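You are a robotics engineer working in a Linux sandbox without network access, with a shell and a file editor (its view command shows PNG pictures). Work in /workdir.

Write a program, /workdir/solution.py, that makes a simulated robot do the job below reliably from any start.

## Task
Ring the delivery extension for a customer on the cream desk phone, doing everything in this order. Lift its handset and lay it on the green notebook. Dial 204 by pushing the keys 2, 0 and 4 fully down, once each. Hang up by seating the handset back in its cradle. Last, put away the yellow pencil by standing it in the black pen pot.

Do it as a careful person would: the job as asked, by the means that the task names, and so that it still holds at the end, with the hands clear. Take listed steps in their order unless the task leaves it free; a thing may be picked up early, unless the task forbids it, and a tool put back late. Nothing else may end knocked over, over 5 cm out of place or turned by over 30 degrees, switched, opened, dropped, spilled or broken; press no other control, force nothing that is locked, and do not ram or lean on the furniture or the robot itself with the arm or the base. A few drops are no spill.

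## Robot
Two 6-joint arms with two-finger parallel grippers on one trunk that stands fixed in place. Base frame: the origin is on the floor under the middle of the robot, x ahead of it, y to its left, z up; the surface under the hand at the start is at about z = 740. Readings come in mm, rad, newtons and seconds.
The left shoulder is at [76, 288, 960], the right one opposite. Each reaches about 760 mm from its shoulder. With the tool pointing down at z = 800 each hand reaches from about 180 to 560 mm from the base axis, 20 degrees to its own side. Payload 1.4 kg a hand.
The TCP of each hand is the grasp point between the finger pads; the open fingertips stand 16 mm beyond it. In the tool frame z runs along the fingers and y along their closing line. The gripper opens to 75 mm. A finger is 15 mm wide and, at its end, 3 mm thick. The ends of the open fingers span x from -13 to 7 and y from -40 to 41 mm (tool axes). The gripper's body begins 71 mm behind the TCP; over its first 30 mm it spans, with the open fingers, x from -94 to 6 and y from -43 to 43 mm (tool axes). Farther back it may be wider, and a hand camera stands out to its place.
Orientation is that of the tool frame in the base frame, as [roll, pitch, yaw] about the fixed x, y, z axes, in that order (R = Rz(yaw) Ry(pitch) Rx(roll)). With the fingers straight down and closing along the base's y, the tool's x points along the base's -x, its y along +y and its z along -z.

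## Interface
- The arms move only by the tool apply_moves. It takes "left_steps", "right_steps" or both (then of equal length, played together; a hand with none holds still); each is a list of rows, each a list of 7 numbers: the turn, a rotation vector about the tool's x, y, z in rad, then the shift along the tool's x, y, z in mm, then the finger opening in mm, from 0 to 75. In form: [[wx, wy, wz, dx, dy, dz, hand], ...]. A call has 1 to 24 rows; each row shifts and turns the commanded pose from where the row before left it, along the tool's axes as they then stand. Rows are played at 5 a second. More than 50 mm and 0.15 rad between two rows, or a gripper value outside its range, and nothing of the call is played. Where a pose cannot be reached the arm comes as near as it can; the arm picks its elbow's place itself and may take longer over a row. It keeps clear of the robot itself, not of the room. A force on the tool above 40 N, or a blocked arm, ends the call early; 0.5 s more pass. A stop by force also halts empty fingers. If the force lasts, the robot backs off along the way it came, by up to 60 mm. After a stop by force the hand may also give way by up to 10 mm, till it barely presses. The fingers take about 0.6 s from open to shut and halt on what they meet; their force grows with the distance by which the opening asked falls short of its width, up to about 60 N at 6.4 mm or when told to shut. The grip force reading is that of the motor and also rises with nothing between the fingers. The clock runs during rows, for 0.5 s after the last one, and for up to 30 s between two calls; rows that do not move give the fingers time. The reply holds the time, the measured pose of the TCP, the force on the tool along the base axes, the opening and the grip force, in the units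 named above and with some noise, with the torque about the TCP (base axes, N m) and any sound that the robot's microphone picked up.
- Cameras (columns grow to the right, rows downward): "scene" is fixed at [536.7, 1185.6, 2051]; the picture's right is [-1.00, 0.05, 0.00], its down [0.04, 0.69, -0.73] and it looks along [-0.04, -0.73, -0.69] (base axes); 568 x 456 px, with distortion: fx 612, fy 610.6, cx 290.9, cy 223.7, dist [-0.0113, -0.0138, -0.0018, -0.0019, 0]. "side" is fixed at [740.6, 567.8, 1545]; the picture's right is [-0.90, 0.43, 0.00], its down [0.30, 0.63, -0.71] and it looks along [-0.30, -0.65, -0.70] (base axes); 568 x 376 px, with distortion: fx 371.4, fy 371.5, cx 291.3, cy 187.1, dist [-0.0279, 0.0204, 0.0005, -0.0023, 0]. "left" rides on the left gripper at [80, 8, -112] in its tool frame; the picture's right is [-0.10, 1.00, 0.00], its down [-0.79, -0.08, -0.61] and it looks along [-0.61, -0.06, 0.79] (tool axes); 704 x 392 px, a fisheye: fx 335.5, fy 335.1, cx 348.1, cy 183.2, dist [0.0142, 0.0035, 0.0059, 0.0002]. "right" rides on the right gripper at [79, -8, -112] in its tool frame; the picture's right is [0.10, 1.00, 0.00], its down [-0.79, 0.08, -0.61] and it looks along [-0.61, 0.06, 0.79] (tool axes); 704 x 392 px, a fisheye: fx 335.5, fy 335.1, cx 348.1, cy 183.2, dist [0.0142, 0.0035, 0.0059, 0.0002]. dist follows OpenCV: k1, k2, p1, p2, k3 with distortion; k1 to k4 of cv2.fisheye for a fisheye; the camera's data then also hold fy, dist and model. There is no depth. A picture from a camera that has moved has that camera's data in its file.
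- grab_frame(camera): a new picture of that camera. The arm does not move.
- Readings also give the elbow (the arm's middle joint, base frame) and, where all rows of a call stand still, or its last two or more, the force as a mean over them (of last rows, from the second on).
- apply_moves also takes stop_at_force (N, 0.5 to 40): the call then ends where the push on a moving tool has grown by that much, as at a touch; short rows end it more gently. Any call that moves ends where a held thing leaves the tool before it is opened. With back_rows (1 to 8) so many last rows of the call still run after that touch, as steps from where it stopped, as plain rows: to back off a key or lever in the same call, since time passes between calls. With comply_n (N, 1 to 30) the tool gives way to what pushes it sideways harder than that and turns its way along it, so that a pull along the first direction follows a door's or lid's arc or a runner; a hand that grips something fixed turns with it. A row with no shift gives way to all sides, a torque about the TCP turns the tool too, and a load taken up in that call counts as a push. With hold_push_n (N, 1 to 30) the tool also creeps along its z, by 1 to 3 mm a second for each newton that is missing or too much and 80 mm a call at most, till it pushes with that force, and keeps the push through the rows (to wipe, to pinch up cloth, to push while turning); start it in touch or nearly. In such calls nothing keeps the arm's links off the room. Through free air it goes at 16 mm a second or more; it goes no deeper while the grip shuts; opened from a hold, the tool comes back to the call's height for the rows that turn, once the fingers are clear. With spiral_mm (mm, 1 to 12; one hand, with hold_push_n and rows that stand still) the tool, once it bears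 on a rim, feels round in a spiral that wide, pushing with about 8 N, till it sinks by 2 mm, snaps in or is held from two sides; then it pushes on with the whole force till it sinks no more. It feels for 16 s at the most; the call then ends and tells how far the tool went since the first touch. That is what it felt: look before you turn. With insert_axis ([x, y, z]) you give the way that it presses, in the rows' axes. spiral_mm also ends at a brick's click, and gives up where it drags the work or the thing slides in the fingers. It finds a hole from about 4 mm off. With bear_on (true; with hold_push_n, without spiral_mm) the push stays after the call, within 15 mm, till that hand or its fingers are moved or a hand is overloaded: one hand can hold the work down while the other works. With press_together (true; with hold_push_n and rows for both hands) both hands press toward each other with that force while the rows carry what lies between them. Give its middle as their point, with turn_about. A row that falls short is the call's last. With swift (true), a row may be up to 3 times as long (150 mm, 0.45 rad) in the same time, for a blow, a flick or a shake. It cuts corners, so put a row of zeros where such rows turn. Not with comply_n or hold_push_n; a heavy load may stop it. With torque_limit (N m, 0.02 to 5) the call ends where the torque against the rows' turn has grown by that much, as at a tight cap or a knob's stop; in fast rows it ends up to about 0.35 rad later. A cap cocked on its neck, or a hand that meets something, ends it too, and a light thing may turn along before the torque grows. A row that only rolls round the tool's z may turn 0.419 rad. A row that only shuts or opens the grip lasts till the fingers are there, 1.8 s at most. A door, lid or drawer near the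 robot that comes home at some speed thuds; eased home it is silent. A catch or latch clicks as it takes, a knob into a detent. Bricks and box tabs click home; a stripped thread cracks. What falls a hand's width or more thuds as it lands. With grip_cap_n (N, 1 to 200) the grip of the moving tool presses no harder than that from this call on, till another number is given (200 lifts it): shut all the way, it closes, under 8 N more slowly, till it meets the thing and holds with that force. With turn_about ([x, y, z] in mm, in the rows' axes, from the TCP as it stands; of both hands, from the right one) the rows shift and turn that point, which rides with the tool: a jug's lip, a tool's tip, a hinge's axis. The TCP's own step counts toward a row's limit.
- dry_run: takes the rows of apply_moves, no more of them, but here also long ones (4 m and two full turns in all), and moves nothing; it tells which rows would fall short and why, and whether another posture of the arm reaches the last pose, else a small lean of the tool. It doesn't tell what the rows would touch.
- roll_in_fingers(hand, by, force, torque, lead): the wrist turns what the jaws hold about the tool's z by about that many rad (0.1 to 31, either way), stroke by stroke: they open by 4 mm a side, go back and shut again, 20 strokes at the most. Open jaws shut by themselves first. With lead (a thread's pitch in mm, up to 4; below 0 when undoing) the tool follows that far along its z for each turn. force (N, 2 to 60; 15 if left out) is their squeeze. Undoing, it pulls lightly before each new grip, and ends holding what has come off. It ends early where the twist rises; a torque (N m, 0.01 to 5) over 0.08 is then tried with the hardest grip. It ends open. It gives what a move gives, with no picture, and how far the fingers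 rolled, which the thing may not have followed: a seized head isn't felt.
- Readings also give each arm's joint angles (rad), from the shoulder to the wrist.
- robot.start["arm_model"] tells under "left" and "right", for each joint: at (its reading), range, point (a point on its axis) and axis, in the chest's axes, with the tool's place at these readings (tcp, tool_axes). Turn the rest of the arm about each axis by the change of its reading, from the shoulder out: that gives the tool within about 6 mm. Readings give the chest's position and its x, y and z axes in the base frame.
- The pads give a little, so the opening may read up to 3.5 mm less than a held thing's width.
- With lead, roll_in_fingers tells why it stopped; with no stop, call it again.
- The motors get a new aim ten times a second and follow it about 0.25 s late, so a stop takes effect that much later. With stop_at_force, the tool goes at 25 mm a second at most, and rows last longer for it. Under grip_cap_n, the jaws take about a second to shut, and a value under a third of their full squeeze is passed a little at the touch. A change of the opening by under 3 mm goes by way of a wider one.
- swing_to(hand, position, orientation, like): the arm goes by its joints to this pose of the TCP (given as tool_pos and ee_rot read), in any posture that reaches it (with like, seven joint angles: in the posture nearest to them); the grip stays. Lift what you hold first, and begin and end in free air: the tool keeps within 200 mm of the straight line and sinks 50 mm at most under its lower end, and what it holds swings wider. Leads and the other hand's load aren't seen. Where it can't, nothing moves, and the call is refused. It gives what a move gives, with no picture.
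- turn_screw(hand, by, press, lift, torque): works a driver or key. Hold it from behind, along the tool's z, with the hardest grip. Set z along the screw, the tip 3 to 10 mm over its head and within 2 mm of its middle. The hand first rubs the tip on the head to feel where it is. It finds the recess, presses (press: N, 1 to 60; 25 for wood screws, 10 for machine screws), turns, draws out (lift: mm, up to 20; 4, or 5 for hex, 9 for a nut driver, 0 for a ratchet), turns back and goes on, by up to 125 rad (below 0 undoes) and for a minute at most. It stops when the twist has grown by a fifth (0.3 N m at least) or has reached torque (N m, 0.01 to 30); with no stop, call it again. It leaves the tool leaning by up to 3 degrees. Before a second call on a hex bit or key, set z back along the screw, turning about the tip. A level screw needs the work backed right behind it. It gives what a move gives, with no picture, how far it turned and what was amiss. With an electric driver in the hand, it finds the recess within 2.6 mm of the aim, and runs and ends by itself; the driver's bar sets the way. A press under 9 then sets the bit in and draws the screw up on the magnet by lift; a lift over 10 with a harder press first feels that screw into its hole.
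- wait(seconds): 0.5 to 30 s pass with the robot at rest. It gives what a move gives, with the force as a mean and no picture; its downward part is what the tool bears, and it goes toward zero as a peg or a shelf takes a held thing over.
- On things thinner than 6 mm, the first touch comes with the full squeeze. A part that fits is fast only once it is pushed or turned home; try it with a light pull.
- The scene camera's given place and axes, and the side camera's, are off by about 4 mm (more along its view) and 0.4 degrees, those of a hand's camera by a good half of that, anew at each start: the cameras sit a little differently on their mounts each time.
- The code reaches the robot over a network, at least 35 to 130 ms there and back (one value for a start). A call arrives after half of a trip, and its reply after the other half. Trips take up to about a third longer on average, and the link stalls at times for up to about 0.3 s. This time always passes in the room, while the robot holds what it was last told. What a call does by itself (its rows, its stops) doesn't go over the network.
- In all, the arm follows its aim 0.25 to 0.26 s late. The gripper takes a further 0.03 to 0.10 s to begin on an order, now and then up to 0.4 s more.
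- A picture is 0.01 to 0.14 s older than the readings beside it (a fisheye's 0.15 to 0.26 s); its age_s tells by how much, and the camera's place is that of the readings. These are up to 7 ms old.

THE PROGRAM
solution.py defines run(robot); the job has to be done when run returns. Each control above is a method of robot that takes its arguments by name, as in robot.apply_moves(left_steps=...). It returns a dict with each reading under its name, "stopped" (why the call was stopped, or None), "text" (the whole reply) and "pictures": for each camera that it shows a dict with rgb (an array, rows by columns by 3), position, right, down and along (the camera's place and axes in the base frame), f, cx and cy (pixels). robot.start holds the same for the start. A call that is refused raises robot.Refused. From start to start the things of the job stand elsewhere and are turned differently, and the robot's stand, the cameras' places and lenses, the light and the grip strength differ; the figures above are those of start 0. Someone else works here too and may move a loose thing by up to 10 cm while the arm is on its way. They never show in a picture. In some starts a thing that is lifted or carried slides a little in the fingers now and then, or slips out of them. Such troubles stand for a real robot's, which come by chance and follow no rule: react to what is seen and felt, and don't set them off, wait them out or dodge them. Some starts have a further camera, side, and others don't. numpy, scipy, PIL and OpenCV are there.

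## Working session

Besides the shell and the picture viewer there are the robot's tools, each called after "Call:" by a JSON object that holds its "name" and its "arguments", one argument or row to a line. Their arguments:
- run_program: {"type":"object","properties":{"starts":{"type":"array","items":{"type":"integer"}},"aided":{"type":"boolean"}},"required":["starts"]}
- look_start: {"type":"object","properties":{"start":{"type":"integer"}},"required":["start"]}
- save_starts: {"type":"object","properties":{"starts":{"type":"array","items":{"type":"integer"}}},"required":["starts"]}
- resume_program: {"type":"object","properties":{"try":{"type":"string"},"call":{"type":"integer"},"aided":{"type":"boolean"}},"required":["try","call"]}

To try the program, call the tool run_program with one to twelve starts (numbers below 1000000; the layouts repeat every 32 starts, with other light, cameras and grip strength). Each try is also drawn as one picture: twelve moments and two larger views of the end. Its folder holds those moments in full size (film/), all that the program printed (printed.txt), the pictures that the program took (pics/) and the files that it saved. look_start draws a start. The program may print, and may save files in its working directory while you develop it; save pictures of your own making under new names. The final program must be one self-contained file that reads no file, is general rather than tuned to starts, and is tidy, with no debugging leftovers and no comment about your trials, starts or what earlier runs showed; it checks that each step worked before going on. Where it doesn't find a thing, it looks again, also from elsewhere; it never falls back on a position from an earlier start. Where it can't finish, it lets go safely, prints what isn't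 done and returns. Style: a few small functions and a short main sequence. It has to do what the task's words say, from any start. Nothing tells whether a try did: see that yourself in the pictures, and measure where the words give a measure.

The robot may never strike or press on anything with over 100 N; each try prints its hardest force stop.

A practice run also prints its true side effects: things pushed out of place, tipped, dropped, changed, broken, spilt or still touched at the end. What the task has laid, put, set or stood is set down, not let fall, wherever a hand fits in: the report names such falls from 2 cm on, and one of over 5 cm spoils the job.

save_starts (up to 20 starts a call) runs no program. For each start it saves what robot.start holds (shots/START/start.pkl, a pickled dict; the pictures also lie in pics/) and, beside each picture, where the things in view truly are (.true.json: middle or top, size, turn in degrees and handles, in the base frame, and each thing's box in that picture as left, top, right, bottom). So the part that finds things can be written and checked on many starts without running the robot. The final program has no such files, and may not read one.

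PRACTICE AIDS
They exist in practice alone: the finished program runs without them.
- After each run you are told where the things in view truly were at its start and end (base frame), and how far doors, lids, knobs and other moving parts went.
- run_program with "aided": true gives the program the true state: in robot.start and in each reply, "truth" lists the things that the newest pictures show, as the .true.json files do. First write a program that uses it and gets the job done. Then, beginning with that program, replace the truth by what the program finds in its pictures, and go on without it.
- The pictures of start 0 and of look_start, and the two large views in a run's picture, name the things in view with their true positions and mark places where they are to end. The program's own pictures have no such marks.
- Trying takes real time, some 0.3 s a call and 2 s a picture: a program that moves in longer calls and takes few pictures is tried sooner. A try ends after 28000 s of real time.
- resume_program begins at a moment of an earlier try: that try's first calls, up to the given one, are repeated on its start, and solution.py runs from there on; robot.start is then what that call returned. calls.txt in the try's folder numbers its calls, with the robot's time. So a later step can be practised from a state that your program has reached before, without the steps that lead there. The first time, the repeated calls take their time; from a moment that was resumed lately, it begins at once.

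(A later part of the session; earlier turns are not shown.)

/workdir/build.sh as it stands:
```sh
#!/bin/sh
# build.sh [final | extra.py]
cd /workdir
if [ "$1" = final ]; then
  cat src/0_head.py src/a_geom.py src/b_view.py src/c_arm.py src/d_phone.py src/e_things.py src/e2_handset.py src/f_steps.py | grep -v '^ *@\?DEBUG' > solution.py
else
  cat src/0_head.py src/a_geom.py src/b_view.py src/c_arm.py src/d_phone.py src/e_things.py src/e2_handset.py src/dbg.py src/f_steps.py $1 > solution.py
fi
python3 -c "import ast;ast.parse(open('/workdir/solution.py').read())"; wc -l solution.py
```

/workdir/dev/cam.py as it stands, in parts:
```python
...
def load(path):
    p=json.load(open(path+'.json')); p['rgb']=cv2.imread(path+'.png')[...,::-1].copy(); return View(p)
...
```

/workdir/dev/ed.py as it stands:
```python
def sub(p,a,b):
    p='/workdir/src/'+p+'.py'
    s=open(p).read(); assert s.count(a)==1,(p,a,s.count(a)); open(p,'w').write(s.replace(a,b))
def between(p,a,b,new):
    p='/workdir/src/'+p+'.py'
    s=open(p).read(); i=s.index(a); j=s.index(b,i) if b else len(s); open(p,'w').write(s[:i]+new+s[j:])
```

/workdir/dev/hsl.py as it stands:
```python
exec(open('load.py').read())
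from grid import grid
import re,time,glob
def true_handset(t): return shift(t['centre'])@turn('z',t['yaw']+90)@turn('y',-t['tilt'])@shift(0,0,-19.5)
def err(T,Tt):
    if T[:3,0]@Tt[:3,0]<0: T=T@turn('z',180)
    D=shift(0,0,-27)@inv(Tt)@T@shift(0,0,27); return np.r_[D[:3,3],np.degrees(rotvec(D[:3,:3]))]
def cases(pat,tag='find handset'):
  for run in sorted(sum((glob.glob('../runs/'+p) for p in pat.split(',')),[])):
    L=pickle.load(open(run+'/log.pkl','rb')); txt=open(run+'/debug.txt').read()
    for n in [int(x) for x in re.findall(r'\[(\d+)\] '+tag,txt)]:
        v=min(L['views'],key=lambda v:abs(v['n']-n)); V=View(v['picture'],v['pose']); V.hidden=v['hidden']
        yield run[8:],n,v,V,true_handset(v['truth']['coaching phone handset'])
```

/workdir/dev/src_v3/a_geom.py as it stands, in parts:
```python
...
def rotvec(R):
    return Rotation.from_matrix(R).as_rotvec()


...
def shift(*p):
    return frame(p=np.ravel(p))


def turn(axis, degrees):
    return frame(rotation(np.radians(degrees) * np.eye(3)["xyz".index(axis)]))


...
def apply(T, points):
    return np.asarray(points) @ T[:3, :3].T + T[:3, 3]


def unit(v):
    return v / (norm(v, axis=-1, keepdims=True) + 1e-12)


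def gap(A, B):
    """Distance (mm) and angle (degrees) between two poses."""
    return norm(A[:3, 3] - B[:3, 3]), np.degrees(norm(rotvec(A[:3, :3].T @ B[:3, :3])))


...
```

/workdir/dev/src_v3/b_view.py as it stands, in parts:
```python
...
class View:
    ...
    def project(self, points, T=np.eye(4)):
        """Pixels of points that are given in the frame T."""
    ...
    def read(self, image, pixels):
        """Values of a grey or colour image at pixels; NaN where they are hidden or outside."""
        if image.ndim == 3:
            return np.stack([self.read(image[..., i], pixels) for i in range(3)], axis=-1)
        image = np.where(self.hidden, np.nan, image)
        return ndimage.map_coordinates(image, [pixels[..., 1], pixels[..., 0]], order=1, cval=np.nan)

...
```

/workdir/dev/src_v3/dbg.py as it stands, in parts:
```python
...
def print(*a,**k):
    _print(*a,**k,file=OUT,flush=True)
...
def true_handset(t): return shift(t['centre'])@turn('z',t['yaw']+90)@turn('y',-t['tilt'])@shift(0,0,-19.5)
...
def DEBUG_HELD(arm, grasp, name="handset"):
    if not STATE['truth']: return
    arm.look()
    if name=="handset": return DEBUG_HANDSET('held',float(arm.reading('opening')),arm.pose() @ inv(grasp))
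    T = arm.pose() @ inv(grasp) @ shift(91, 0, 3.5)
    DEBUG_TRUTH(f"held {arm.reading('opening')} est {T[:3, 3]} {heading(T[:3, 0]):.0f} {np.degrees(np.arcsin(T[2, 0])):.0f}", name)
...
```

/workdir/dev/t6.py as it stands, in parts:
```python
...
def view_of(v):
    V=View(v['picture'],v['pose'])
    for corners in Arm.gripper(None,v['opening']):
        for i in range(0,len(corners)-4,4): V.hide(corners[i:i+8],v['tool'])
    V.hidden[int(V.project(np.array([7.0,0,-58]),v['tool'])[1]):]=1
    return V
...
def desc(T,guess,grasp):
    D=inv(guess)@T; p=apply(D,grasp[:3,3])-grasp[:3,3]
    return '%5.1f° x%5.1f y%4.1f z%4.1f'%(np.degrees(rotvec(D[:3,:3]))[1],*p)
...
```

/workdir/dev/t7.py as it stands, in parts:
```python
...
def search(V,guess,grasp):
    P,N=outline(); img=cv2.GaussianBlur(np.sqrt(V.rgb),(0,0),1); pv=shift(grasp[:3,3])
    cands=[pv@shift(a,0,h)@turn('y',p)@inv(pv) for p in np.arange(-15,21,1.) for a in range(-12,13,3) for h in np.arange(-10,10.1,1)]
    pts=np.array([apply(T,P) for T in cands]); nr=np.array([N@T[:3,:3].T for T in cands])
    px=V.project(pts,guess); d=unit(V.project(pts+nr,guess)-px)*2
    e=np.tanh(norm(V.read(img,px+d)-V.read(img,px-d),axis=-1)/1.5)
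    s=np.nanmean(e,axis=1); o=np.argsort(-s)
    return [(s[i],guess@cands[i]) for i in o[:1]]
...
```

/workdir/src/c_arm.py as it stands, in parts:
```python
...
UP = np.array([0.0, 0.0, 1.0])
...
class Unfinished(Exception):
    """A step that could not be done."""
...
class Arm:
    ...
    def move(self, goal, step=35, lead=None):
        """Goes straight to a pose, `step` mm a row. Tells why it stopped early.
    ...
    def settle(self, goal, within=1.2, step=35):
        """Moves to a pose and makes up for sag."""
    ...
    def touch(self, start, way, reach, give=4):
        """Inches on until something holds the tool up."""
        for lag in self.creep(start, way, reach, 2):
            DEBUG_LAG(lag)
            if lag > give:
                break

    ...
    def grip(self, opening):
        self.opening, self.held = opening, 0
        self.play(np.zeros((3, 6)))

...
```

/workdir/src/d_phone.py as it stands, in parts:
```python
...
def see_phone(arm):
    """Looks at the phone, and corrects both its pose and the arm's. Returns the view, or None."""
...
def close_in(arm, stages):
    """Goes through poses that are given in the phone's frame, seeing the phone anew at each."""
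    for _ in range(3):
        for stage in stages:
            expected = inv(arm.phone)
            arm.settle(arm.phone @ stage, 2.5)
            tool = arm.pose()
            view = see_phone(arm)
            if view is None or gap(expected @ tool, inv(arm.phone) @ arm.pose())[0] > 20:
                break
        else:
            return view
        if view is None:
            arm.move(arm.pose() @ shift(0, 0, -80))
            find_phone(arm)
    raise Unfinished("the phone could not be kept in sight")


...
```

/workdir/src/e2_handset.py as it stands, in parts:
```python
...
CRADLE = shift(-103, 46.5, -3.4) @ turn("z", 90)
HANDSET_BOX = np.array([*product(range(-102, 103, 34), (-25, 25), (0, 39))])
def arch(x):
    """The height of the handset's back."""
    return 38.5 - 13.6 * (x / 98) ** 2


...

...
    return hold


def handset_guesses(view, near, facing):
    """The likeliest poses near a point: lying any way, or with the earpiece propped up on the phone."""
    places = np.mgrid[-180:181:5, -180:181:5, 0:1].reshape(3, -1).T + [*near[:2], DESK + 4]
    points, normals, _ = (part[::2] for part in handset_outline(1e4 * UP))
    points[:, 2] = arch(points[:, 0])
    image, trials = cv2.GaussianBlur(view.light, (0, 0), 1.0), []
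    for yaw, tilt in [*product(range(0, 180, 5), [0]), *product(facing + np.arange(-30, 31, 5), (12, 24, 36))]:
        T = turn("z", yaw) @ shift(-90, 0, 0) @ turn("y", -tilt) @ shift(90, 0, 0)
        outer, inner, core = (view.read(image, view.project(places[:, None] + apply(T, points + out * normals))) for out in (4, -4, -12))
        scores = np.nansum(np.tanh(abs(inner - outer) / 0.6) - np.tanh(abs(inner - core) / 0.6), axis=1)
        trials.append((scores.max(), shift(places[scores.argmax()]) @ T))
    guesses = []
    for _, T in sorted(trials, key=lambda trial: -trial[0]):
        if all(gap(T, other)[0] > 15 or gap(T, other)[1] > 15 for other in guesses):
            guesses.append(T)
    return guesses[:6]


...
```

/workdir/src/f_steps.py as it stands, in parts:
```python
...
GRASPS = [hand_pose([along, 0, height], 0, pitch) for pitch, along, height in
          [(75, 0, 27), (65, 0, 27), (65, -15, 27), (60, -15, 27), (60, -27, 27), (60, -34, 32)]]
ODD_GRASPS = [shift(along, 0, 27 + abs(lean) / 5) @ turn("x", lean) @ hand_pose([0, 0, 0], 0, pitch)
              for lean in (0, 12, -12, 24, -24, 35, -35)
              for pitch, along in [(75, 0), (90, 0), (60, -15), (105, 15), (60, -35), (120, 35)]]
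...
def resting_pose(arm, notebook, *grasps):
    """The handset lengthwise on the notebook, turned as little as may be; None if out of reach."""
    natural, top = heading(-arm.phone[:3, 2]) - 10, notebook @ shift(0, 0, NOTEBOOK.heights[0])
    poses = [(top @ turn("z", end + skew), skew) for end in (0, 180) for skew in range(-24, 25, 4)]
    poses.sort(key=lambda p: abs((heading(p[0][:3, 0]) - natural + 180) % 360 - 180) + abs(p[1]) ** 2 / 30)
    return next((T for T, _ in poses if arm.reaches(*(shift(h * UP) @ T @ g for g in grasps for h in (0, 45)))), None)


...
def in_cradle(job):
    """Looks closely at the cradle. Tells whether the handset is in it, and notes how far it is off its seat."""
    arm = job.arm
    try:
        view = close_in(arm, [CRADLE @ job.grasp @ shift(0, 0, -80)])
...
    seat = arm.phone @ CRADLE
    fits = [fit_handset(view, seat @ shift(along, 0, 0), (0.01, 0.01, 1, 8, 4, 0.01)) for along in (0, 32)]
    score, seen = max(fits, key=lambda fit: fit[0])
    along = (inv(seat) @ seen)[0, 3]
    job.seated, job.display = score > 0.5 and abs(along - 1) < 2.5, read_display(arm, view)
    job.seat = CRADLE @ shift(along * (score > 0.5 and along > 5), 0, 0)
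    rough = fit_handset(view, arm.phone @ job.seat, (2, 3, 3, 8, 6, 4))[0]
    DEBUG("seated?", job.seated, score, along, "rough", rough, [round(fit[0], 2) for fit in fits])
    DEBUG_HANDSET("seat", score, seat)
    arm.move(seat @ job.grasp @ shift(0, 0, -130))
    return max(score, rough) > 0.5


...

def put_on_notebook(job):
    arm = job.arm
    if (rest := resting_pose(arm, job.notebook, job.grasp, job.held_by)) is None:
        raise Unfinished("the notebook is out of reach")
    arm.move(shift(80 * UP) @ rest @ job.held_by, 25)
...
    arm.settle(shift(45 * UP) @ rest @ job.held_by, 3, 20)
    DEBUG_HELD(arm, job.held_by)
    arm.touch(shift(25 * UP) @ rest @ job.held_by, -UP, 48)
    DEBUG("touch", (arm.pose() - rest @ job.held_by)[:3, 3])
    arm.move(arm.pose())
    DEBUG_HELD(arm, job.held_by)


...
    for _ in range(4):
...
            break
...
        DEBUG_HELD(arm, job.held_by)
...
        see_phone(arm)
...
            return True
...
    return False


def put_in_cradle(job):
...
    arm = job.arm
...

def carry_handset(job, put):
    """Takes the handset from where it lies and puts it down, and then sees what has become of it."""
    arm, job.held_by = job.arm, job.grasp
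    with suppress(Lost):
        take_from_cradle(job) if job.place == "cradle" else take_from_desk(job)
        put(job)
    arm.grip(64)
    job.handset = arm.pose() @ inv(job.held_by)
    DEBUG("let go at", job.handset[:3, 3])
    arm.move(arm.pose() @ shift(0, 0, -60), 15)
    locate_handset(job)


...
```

View /workdir/dev/g.png

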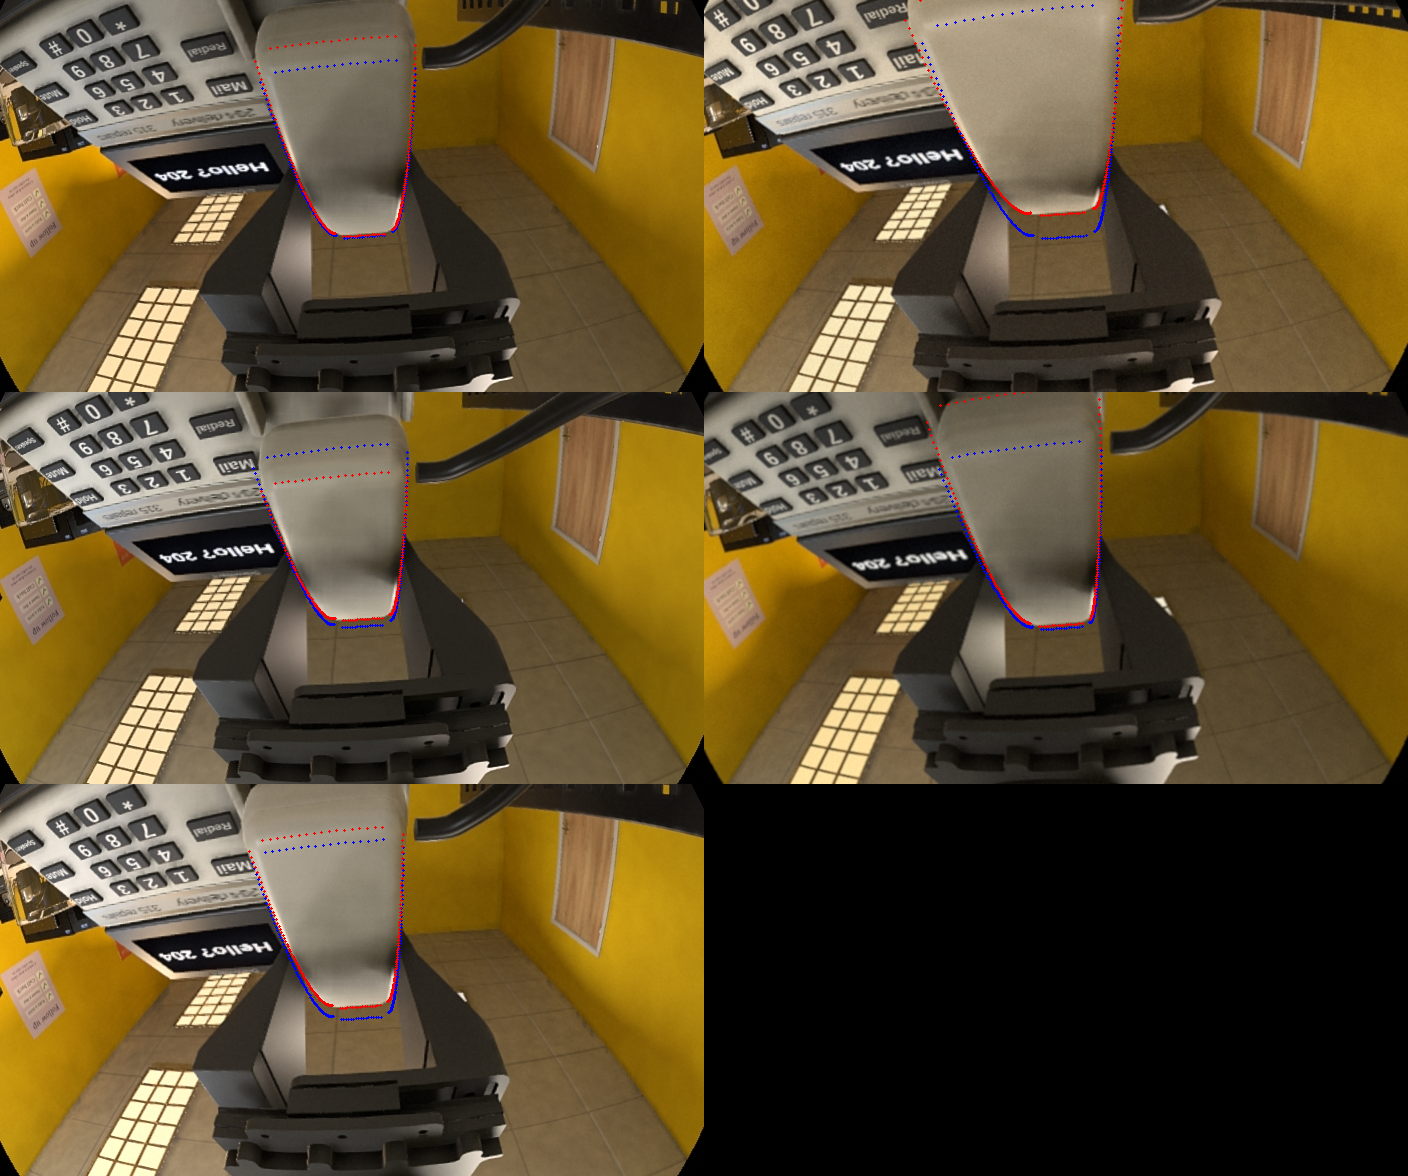

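```bash
cd /workdir && python3 - <<'EOF'
import sys; sys.path.insert(0,'dev')
from ed import *
sub('e2_handset','''def handset_guesses(view, near, facing):''','''def see_hold(arm, grasp):
    """The grasp as it is now: the handset may have tipped or sunk between the fingers."""
    arm.load = []
    view, tool, pivot = arm.look(), arm.pose(), shift(grasp[:3, 3])
    rim = np.array([(x, side * 21.8, arch(x), 0, side, 0) for side in (1, -1) for x in range(-70, 93, 2)]
                   + [(97.3, y, 28, 1, 0, 1) for y in range(-16, 17, 2)])
    holds = [pivot @ turn("y", tip) @ shift(0, 0, sunk) @ inv(pivot) @ grasp for tip in range(-20, 16) for sunk in range(-10, 13)]
    pixels, beyond = (view.project([apply(inv(hold), points) for hold in holds], tool) for points in (rim[:, :3], rim[:, :3] + rim[:, 3:]))
    image, across = cv2.GaussianBlur(np.sqrt(view.rgb), (0, 0), 1), 2 * unit(beyond - pixels)
    contrast = np.nanmean(np.tanh(norm(view.read(image, pixels + across) - view.read(image, pixels - across), axis=-1) / 1.5), axis=1)
    hold = holds[contrast.argmax()] if contrast.max() > 0.75 else grasp
    DEBUG("hold", contrast.max(), "tip", np.degrees(rotvec((grasp @ inv(hold))[:3, :3])[1]), "sunk", (hold - grasp)[2, 3])
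    arm.load = apply(inv(hold), HANDSET_BOX)
    return hold


def handset_guesses(view, near, facing):''')
between('f_steps','def put_on_notebook(job):','def carry_handset(job, put):','''def put_on_notebook(job):
    arm = job.arm
    if (rest := resting_pose(arm, job.notebook, job.grasp, job.held_by)) is None:
        raise Unfinished("the notebook is out of reach")
    arm.move(shift(80 * UP) @ rest @ job.held_by, 25)
    job.held_by = see_hold(arm, job.held_by)
    arm.settle(shift(45 * UP) @ rest @ job.held_by, 3, 20)
    DEBUG_HELD(arm, job.held_by)
    arm.touch(shift(25 * UP) @ rest @ job.held_by, -UP, 48)
    DEBUG("touch", (arm.pose() - rest @ job.held_by)[:3, 3])
    arm.move(arm.pose())
    DEBUG_HELD(arm, job.held_by)


def lower_into_cradle(job):
    """Lowers the handset a little too far up the cradle. Tells whether it has gone down between the walls."""
    arm, aside = job.arm, 3
    for _ in range(4):
        close_in(arm, [CRADLE @ shift(13, aside, 50) @ job.held_by])
        job.held_by = see_hold(arm, job.held_by)
        if gap(job.held_by, job.grasp)[1] > 9:
            break
        close_in(arm, [CRADLE @ shift(13, aside, 24) @ job.held_by])
        DEBUG_HELD(arm, job.held_by)
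        arm.touch(arm.phone @ CRADLE @ shift(13, aside, 17) @ job.held_by, -arm.phone[:3, 2], 32)
        see_phone(arm)
        _, off, height = (inv(arm.phone @ CRADLE) @ arm.pose() @ inv(job.held_by))[:3, 3]
        DEBUG("touch", (inv(arm.phone @ CRADLE) @ arm.pose() @ inv(job.held_by))[:3, 3], "yaw", aside)
        if height < 6:
            return True
        aside = np.clip(aside - off, -5, 8)
    arm.move(arm.phone @ CRADLE @ shift(18, 0, 80) @ job.held_by, 15)
    return False


def put_in_cradle(job):
    """Lowers the handset into the cradle and slides it down to its stop; else lays it down for a new grasp."""
    arm = job.arm
    arm.move(arm.phone @ CRADLE @ shift(18, 0, 80) @ job.held_by, 25)
    if not lower_into_cradle(job):
        return put_on_notebook(job)
    up_the_face, start = arm.phone[:3, 1], shift(1.5 * arm.phone[:3, 2]) @ arm.pose()
    arm.move(start)
    arm.touch(shift(-4 * up_the_face) @ start, -up_the_face, 22)
    DEBUG("slide", (inv(arm.phone @ CRADLE) @ arm.pose() @ inv(job.held_by))[:3, 3])
    arm.move(arm.pose())
    DEBUG_HELD(arm, job.held_by)


''')
sub('f_steps','''    view = close_in(arm, [CRADLE @ job.grasp @ shift(0, 0, -80)])
    seat = arm.phone @ CRADLE
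    fits''','''    try:
        view = close_in(arm, [CRADLE @ job.grasp @ shift(0, 0, -80)])
    except Unfinished:
        return False  # a fallen handset may hide the keys
    seat = arm.phone @ CRADLE
    fits''')
sub('d_phone','''    for _ in range(4):
        for stage in stages:''','''    for _ in range(3):
        for stage in stages:''')
EOF
./build.sh; cd dev; cat > t8.py <<'EOF'
exec(open('t6.py').read().split("if __name__")[0])
OUTS=[]
def DEBUG(*a): OUTS.append(a)
class FA:
    def __init__(s,v): s.v=v
    def look(s): return view_of(s.v)
    def pose(s): return s.v['tool']
for run in sorted(sum((glob.glob('../runs/'+p+'*') for p in sys.argv[1].split(',')),[])):
    L=pickle.load(open(run+'/log.pkl','rb')); txt=open(run+'/debug.txt').read()
    s=''
    for n,x,y,z,yaw,tilt in re.findall(r'\[(\d+)\] held handset \S+ \[ *(\S+) +(\S+) +(\S+) *\] (\S+) (\S+) err',txt):
        if not (780<float(z)<825 and abs(int(tilt))<10): continue
        v=[v for v in L['views'] if v['n']<=int(n)][-1]
        cand=GRASPS+ODD_GRASPS; grasp=min(cand,key=lambda g:norm((v['tool']@inv(g))[:3,3]-[float(x),float(y),float(z)])+abs(np.degrees(np.arcsin((v['tool']@inv(g))[2,0]))-int(tilt)))
        t0=time.time(); hold=see_hold(FA(v),grasp); Tt=true_handset(v['truth']['coaching phone handset']); guess=v['tool']@inv(grasp)
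        print(run[4:],n,'%.2f'%OUTS[-1][1],desc(v['tool']@inv(hold),guess,grasp),'| true',desc(Tt,guess,grasp),'%.1fs'%(time.time()-t0))
EOF
python3 t8.py 015,017
```

```text
1252 solution.py
uns/015_start100 59 0.82  -2.0° x -0.0 y 0.0 z 1.0 | true  -0.8° x  3.4 y-0.0 z 1.9 0.1s
uns/015_start101 50 0.93  -8.0° x -0.0 y 0.0 z 9.0 | true  -1.1° x -0.7 y-0.1 z 2.4 0.1s
uns/015_start102 60 0.89  -0.0° x -0.0 y-0.0 z 0.0 | true  -1.1° x  0.3 y 0.2 z 1.9 0.1s
uns/015_start103 58 0.94  -1.0° x  0.0 y-0.0 z-3.0 | true  -1.5° x -5.5 y-1.7 z-1.5 0.1s
uns/015_start104 69 0.89   0.0° x -0.0 y 0.0 z 1.0 | true  -0.8° x  0.1 y-0.0 z 1.2 0.1s
uns/015_start105 54 0.96  -1.0° x -0.0 y 0.0 z 1.0 | true  -1.3° x  1.0 y 0.6 z 2.3 0.1s
uns/015_start105 268 0.97  -8.0° x -0.0 y 0.0 z 8.0 | true  -1.1° x -0.9 y 1.3 z 0.6 0.1s
uns/015_start106 55 0.95  -8.0° x -0.0 y 0.0 z 7.0 | true  -0.2° x  1.6 y-1.0 z 2.2 0.1s
uns/015_start107 59 0.98  -8.0° x -0.0 y 0.0 z 7.0 | true  -1.3° x -2.7 y 1.6 z 1.3 0.1s
uns/015_start107 276 0.98  -8.0° x  0.0 y-0.0 z 8.0 | true  -1.2° x -2.8 y 0.7 z 1.5 0.1s
uns/017_start114 64 0.97  -9.0° x  0.0 y-0.0 z 9.0 | true  -0.8° x  0.7 y 0.6 z 1.4 0.1s
uns/017_start115 60 0.82  -3.0° x -0.0 y-0.0 z 0.0 | true  -1.9° x  2.9 y 0.0 z 2.4 0.1s
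uns/017_start116 54 0.90  -2.0° x  0.0 y-0.0 z 0.0 | true   0.1° x  0.6 y 0.9 z 1.6 0.1s
uns/017_start117 60 0.91  -1.0° x -0.0 y-0.0 z 2.0 | true  -1.1° x  0.7 y 0.2 z 2.9 0.1s
uns/017_start118 54 0.98  -8.0° x -0.0 y 0.0 z 8.0 | true  -1.9° x  2.7 y-0.5 z 2.5 0.1s
uns/017_start119 73 0.93  -2.0° x -0.0 y 0.0 z 1.0 | true  -2.4° x  2.2 y-1.6 z-1.6 0.1s
uns/017_start119 78 0.93 -14.0° x -0.0 y 0.0 z10.0 | true  -2.8° x  2.8 y-2.2 z-2.7 0.1s
uns/017_start119 113 0.98  -1.0° x  0.0 y-0.0 z 4.0 | true  -0.8° x -1.2 y-1.8 z 0.7 0.1s
uns/017_start119 118 0.89   1.0° x  0.0 y 0.0 z 7.0 | true  -1.0° x -0.6 y-1.9 z 0.7 0.1s
uns/017_start119 152 0.80  -1.0° x -0.0 y-0.0 z 4.0 | true  -1.4° x  0.2 y-3.0 z-0.1 0.1s
uns/017_start119 207 0.75   0.0° x  0.0 y-0.0 z 0.0 | true  -2.2° x  0.1 y-1.9 z-8.1 0.1s
uns/017_start119 259 0.75  -0.0° x  0.0 y-0.0 z 0.0 | true  -0.9° x  2.4 y-3.3 z-6.9 0.1s
uns/017_start120 65 0.97  -0.0° x -0.0 y-0.0 z-1.0 | true  -0.0° x -1.7 y 0.8 z-1.5 0.1s
uns/017_start121 62 0.95   0.0° x  0.0 y 0.0 z-1.0 | true  -0.2° x -2.7 y 2.6 z-0.3 0.1s
```

```bash
cd /workdir && python3 - <<'EOF'
import sys; sys.path.insert(0,'dev')
from ed import *
sub('f_steps','''    job.held_by = see_hold(arm, job.held_by)
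    arm.settle(shift(45 * UP)''','''    arm.settle(shift(45 * UP)''')
between('e2_handset','''    contrast = np.nanmean(''','''    DEBUG("hold"''','''    edges = np.tanh(norm(view.read(image, pixels + across) - view.read(image, pixels - across), axis=-1) / 1.5)
    contrast = np.nan_to_num(edges, nan=0.6).mean(axis=1) - [gap(hold, grasp)[1] / 300 for hold in holds]
    hold = holds[contrast.argmax()] if contrast.max() > 0.65 else grasp
''')
EOF
./build.sh; cd dev; python3 t8.py 015,017 | cut -c5- | awk '{print}' | head -30; cat > t9.py <<'EOF'
exec(open('t8.py').read().split("for run in")[0])
for run in sorted(sum((glob.glob('../runs/'+p+'*') for p in sys.argv[1].split(',')),[])):
    L=pickle.load(open(run+'/log.pkl','rb')); txt=open(run+'/debug.txt').read()
    ns=[int(x) for x in re.findall(r'\[(\d+)\] slide',txt)]
    if not ns: continue
    m=re.search(r'chose left (\d)\n',txt)
    vs=[v for v in L['views'] if v['n']<=ns[-1] and 36<v['opening']<50 and v['side']=='left' and v['n']>ns[-1]-130 and v['tool'][2,3]>850 and v['tool'][2,2]>-0.6]
    G=inv(vs[-1]['phone']@CRADLE)@vs[-1]['tool']
    grasp=GRASPS[int(m.group(1))-1] if m else min(GRASPS[:2],key=lambda g:gap(g,G)[1])
    v=[v for v in vs if (inv(v['phone']@CRADLE)@v['tool']@inv(grasp))[2,3]>38][-1]
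    hold=see_hold(FA(v),grasp); t=v['truth'].get('coaching phone handset'); guess=v['tool']@inv(grasp)
    print(run[8:],v['n'],'%.2f'%OUTS[-1][1],desc(v['tool']@inv(hold),guess,grasp),'| true',t and desc(true_handset(t),guess,grasp))
EOF
python3 t9.py 015,016,017,018
```

```text
1252 solution.py
015_start100 59 0.69  -2.0° x -0.0 y 0.0 z 1.0 | true  -0.8° x  3.4 y-0.0 z 1.9 0.1s
015_start101 50 0.72  -1.0° x -0.0 y 0.0 z 2.0 | true  -1.1° x -0.7 y-0.1 z 2.4 0.1s
015_start102 60 0.74  -0.0° x -0.0 y-0.0 z 0.0 | true  -1.1° x  0.3 y 0.2 z 1.9 0.1s
015_start103 58 0.76  -1.0° x  0.0 y-0.0 z-3.0 | true  -1.5° x -5.5 y-1.7 z-1.5 0.1s
015_start104 69 0.74   0.0° x -0.0 y 0.0 z 1.0 | true  -0.8° x  0.1 y-0.0 z 1.2 0.1s
015_start105 54 0.78  -1.0° x -0.0 y 0.0 z 1.0 | true  -1.3° x  1.0 y 0.6 z 2.3 0.1s
015_start105 268 0.77  -1.0° x -0.0 y 0.0 z 0.0 | true  -1.1° x -0.9 y 1.3 z 0.6 0.1s
015_start106 55 0.75   0.0° x -0.0 y 0.0 z-0.0 | true  -0.2° x  1.6 y-1.0 z 2.2 0.1s
015_start107 59 0.71   2.0° x  0.0 y 0.0 z-4.0 | true  -1.3° x -2.7 y 1.6 z 1.3 0.1s
015_start107 276 0.70   2.0° x  0.0 y-0.0 z-2.0 | true  -1.2° x -2.8 y 0.7 z 1.5 0.1s
017_start114 64 0.77  -0.0° x  0.0 y-0.0 z 1.0 | true  -0.8° x  0.7 y 0.6 z 1.4 0.1s
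017_start115 60 0.70  -3.0° x -0.0 y-0.0 z 0.0 | true  -1.9° x  2.9 y 0.0 z 2.4 0.1s
017_start116 54 0.74  -1.0° x -0.0 y-0.0 z 1.0 | true   0.1° x  0.6 y 0.9 z 1.6 0.1s
017_start117 60 0.75  -1.0° x -0.0 y-0.0 z 2.0 | true  -1.1° x  0.7 y 0.2 z 2.9 0.1s
017_start118 54 0.75   0.0° x  0.0 y-0.0 z 2.0 | true  -1.9° x  2.7 y-0.5 z 2.5 0.1s
017_start119 73 0.76  -2.0° x -0.0 y 0.0 z 1.0 | true  -2.4° x  2.2 y-1.6 z-1.6 0.1s
017_start119 78 0.72  -2.0° x -0.0 y 0.0 z 1.0 | true  -2.8° x  2.8 y-2.2 z-2.7 0.1s
017_start119 113 0.78  -1.0° x  0.0 y-0.0 z 4.0 | true  -0.8° x -1.2 y-1.8 z 0.7 0.1s
017_start119 118 0.74   1.0° x  0.0 y 0.0 z 7.0 | true  -1.0° x -0.6 y-1.9 z 0.7 0.1s
017_start119 152 0.72  -1.0° x -0.0 y-0.0 z 4.0 | true  -1.4° x  0.2 y-3.0 z-0.1 0.1s
017_start119 207 0.69   0.0° x  0.0 y-0.0 z-2.0 | true  -2.2° x  0.1 y-1.9 z-8.1 0.1s
017_start119 259 0.69  -0.0° x  0.0 y 0.0 z-1.0 | true  -0.9° x  2.4 y-3.3 z-6.9 0.1s
017_start120 65 0.78  -0.0° x -0.0 y 0.0 z-2.0 | true  -0.0° x -1.7 y 0.8 z-1.5 0.1s
017_start121 62 0.78   0.0° x  0.0 y 0.0 z-1.0 | true  -0.2° x -2.7 y 2.6 z-0.3 0.1s
015_start101 190 0.79   0.0° x  0.0 y-0.0 z-3.0 | true  -0.3° x -8.4 y-1.9 z-1.4
015_start102 203 0.78  -0.0° x -0.0 y-0.0 z 0.0 | true   1.3° x -2.3 y 1.4 z-0.5
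015_start103 187 0.79   1.0° x  0.0 y 0.0 z-6.0 | true  -0.1° x -9.5 y-1.2 z-1.9
015_start104 197 0.79  -0.0° x -0.0 y-0.0 z-3.0 | true   2.2° x  8.1 y-1.9 z-0.5
015_start105 319 0.80  -0.0° x -0.0 y-0.0 z 1.0 | true  -0.1° x -3.2 y-3.5 z 2.3
015_start106 189 0.79   0.0° x -0.0 y-0.0 z-0.0 | true   0.5° x -1.4 y-0.6 z 0.5
015_start107 326 0.78  -1.0° x  0.0 y-0.0 z-1.0 | true  -0.3° x -1.9 y-2.0 z 1.9
016_start108 286 0.76   1.0° x  0.0 y 0.0 z-2.0 | true   1.3° x -9.5 y-0.7 z 0.5
016_start109 242 0.77  -1.0° x  0.0 y 0.0 z-2.0 | true   2.0° x  8.2 y 4.4 z-3.2
016_start110 289 0.78  -1.0° x -0.0 y-0.0 z 1.0 | true   1.0° x  1.4 y-2.8 z 3.8
016_start111 239 0.76   0.0° x  0.0 y 0.0 z 3.0 | true   2.5° x  7.8 y 2.0 z 0.5
016_start112 276 0.82   1.0° x  0.0 y 0.0 z-10.0 | true   1.2° x -5.8 y-0.9 z-9.2
016_start113 466 0.77  -0.0° x  0.0 y 0.0 z 0.0 | true  -0.2° x -3.9 y-0.8 z 2.8
017_start114 189 0.75  -1.0° x -0.0 y 0.0 z 4.0 | true  -1.4° x -6.0 y-3.2 z 7.4
017_start115 201 0.80  -0.0° x -0.0 y 0.0 z-3.0 | true   1.1° x -5.5 y-1.9 z-1.4
017_start116 185 0.80  -0.0° x -0.0 y 0.0 z-3.0 | true   1.2° x -3.5 y-0.1 z 0.2
017_start117 201 0.79  -1.0° x -0.0 y-0.0 z-2.0 | true   0.9° x -1.6 y-1.9 z 1.3
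017_start118 193 0.75  -1.0° x  0.0 y 0.0 z 2.0 | true  -1.1° x -0.5 y 1.5 z 3.2
017_start120 195 0.79  -2.0° x  0.0 y-0.0 z-5.0 | true  -2.0° x -5.2 y 1.4 z-4.3
017_start121 198 0.80   1.0° x -0.0 y-0.0 z-1.0 | true   0.3° x -5.5 y 1.6 z 0.1
018_start119 198 0.81   0.0° x  0.0 y 0.0 z-2.0 | true None
018_start132 205 0.75   6.0° x  0.0 y 0.0 z-6.0 | true None
018_start136 189 0.81   0.0° x  0.0 y-0.0 z-7.0 | true None
018_start151 241 0.79   2.0° x -0.0 y-0.0 z-1.0 | true None
018_start155 189 0.79   0.0° x  0.0 y-0.0 z-1.0 | true None
018_start158 241 0.75  -0.0° x  0.0 y 0.0 z-3.0 | true None
018_start183 191 0.76   2.0° x  0.0 y 0.0 z-5.0 | true None
```

```bash
cd /workdir && cat > dev/ex8.py <<'EOF'

# experiment: stale poses, a tipped hold and a pencil slip, to exercise the recovery
_pn, _td, _tp, _pp = put_on_notebook, take_from_desk, take_pencil, put_in_pot
def _code(arm): return int(arm.robot.start['pictures']['scene']['f']*1000)
def _once(name):
    first=name not in STATE; STATE[name]=1; return first
def _jog(arm,k,d=90):
    a=(_code(arm)*k)%360; return shift(apply(turn('z',a),[d,0,0]))
def put_on_notebook(job):
    if _code(job.arm)%2 and _once('nb'):
        J=_jog(job.arm,7); 
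        if resting_pose(job.arm,J@job.notebook,job.grasp) is not None and (J@job.notebook)[0,3]<480:
            job.notebook=J@job.notebook; DEBUG('FAULT notebook',J[:2,3])
    _pn(job)
def take_from_desk(job):
    if job.place=='notebook' and _code(job.arm)%2==0 and _once('hs'):
        J=_jog(job.arm,11,60); job.handset=J@job.handset; DEBUG('FAULT handset',J[:2,3])
    elif job.place=='notebook' and _once('tip'):
        tip=[6,-6,12][_code(job.arm)%3]; DEBUG('FAULT tip',tip)
        pv=shift(job.grasp[:3,3]); true=job.held_by
        job.held_by=pv@turn('y',tip)@inv(pv)@true
        try: _td(job)
        finally: job.held_by=true
        return
    _td(job)
def take_pencil(arm,pencil,grasp):
    if _code(arm)%2==0 and _once('pe'):
        J=shift(-30,60,0); pencil=J@pencil; DEBUG('FAULT pencil',J[:2,3])
    _tp(arm,pencil,grasp)
def put_in_pot(arm,pot,pinch):
    if _code(arm)%2 and _once('slip'):
        arm.move(shift(0,-20*(_code(arm)%5),20*(_code(arm)%7))@arm.pose()); DEBUG('FAULT slip',arm.pose()[:3,3])
        arm.grip(14); arm.grip(0); raise Lost
    if _once('pot'):
        J=_jog(arm,13); pot=J@pot; DEBUG('FAULT pot',J[:2,3])
    _pp(arm,pot,pinch)
EOF
./build.sh dev/ex8.py
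```

```text
1288 solution.py
```

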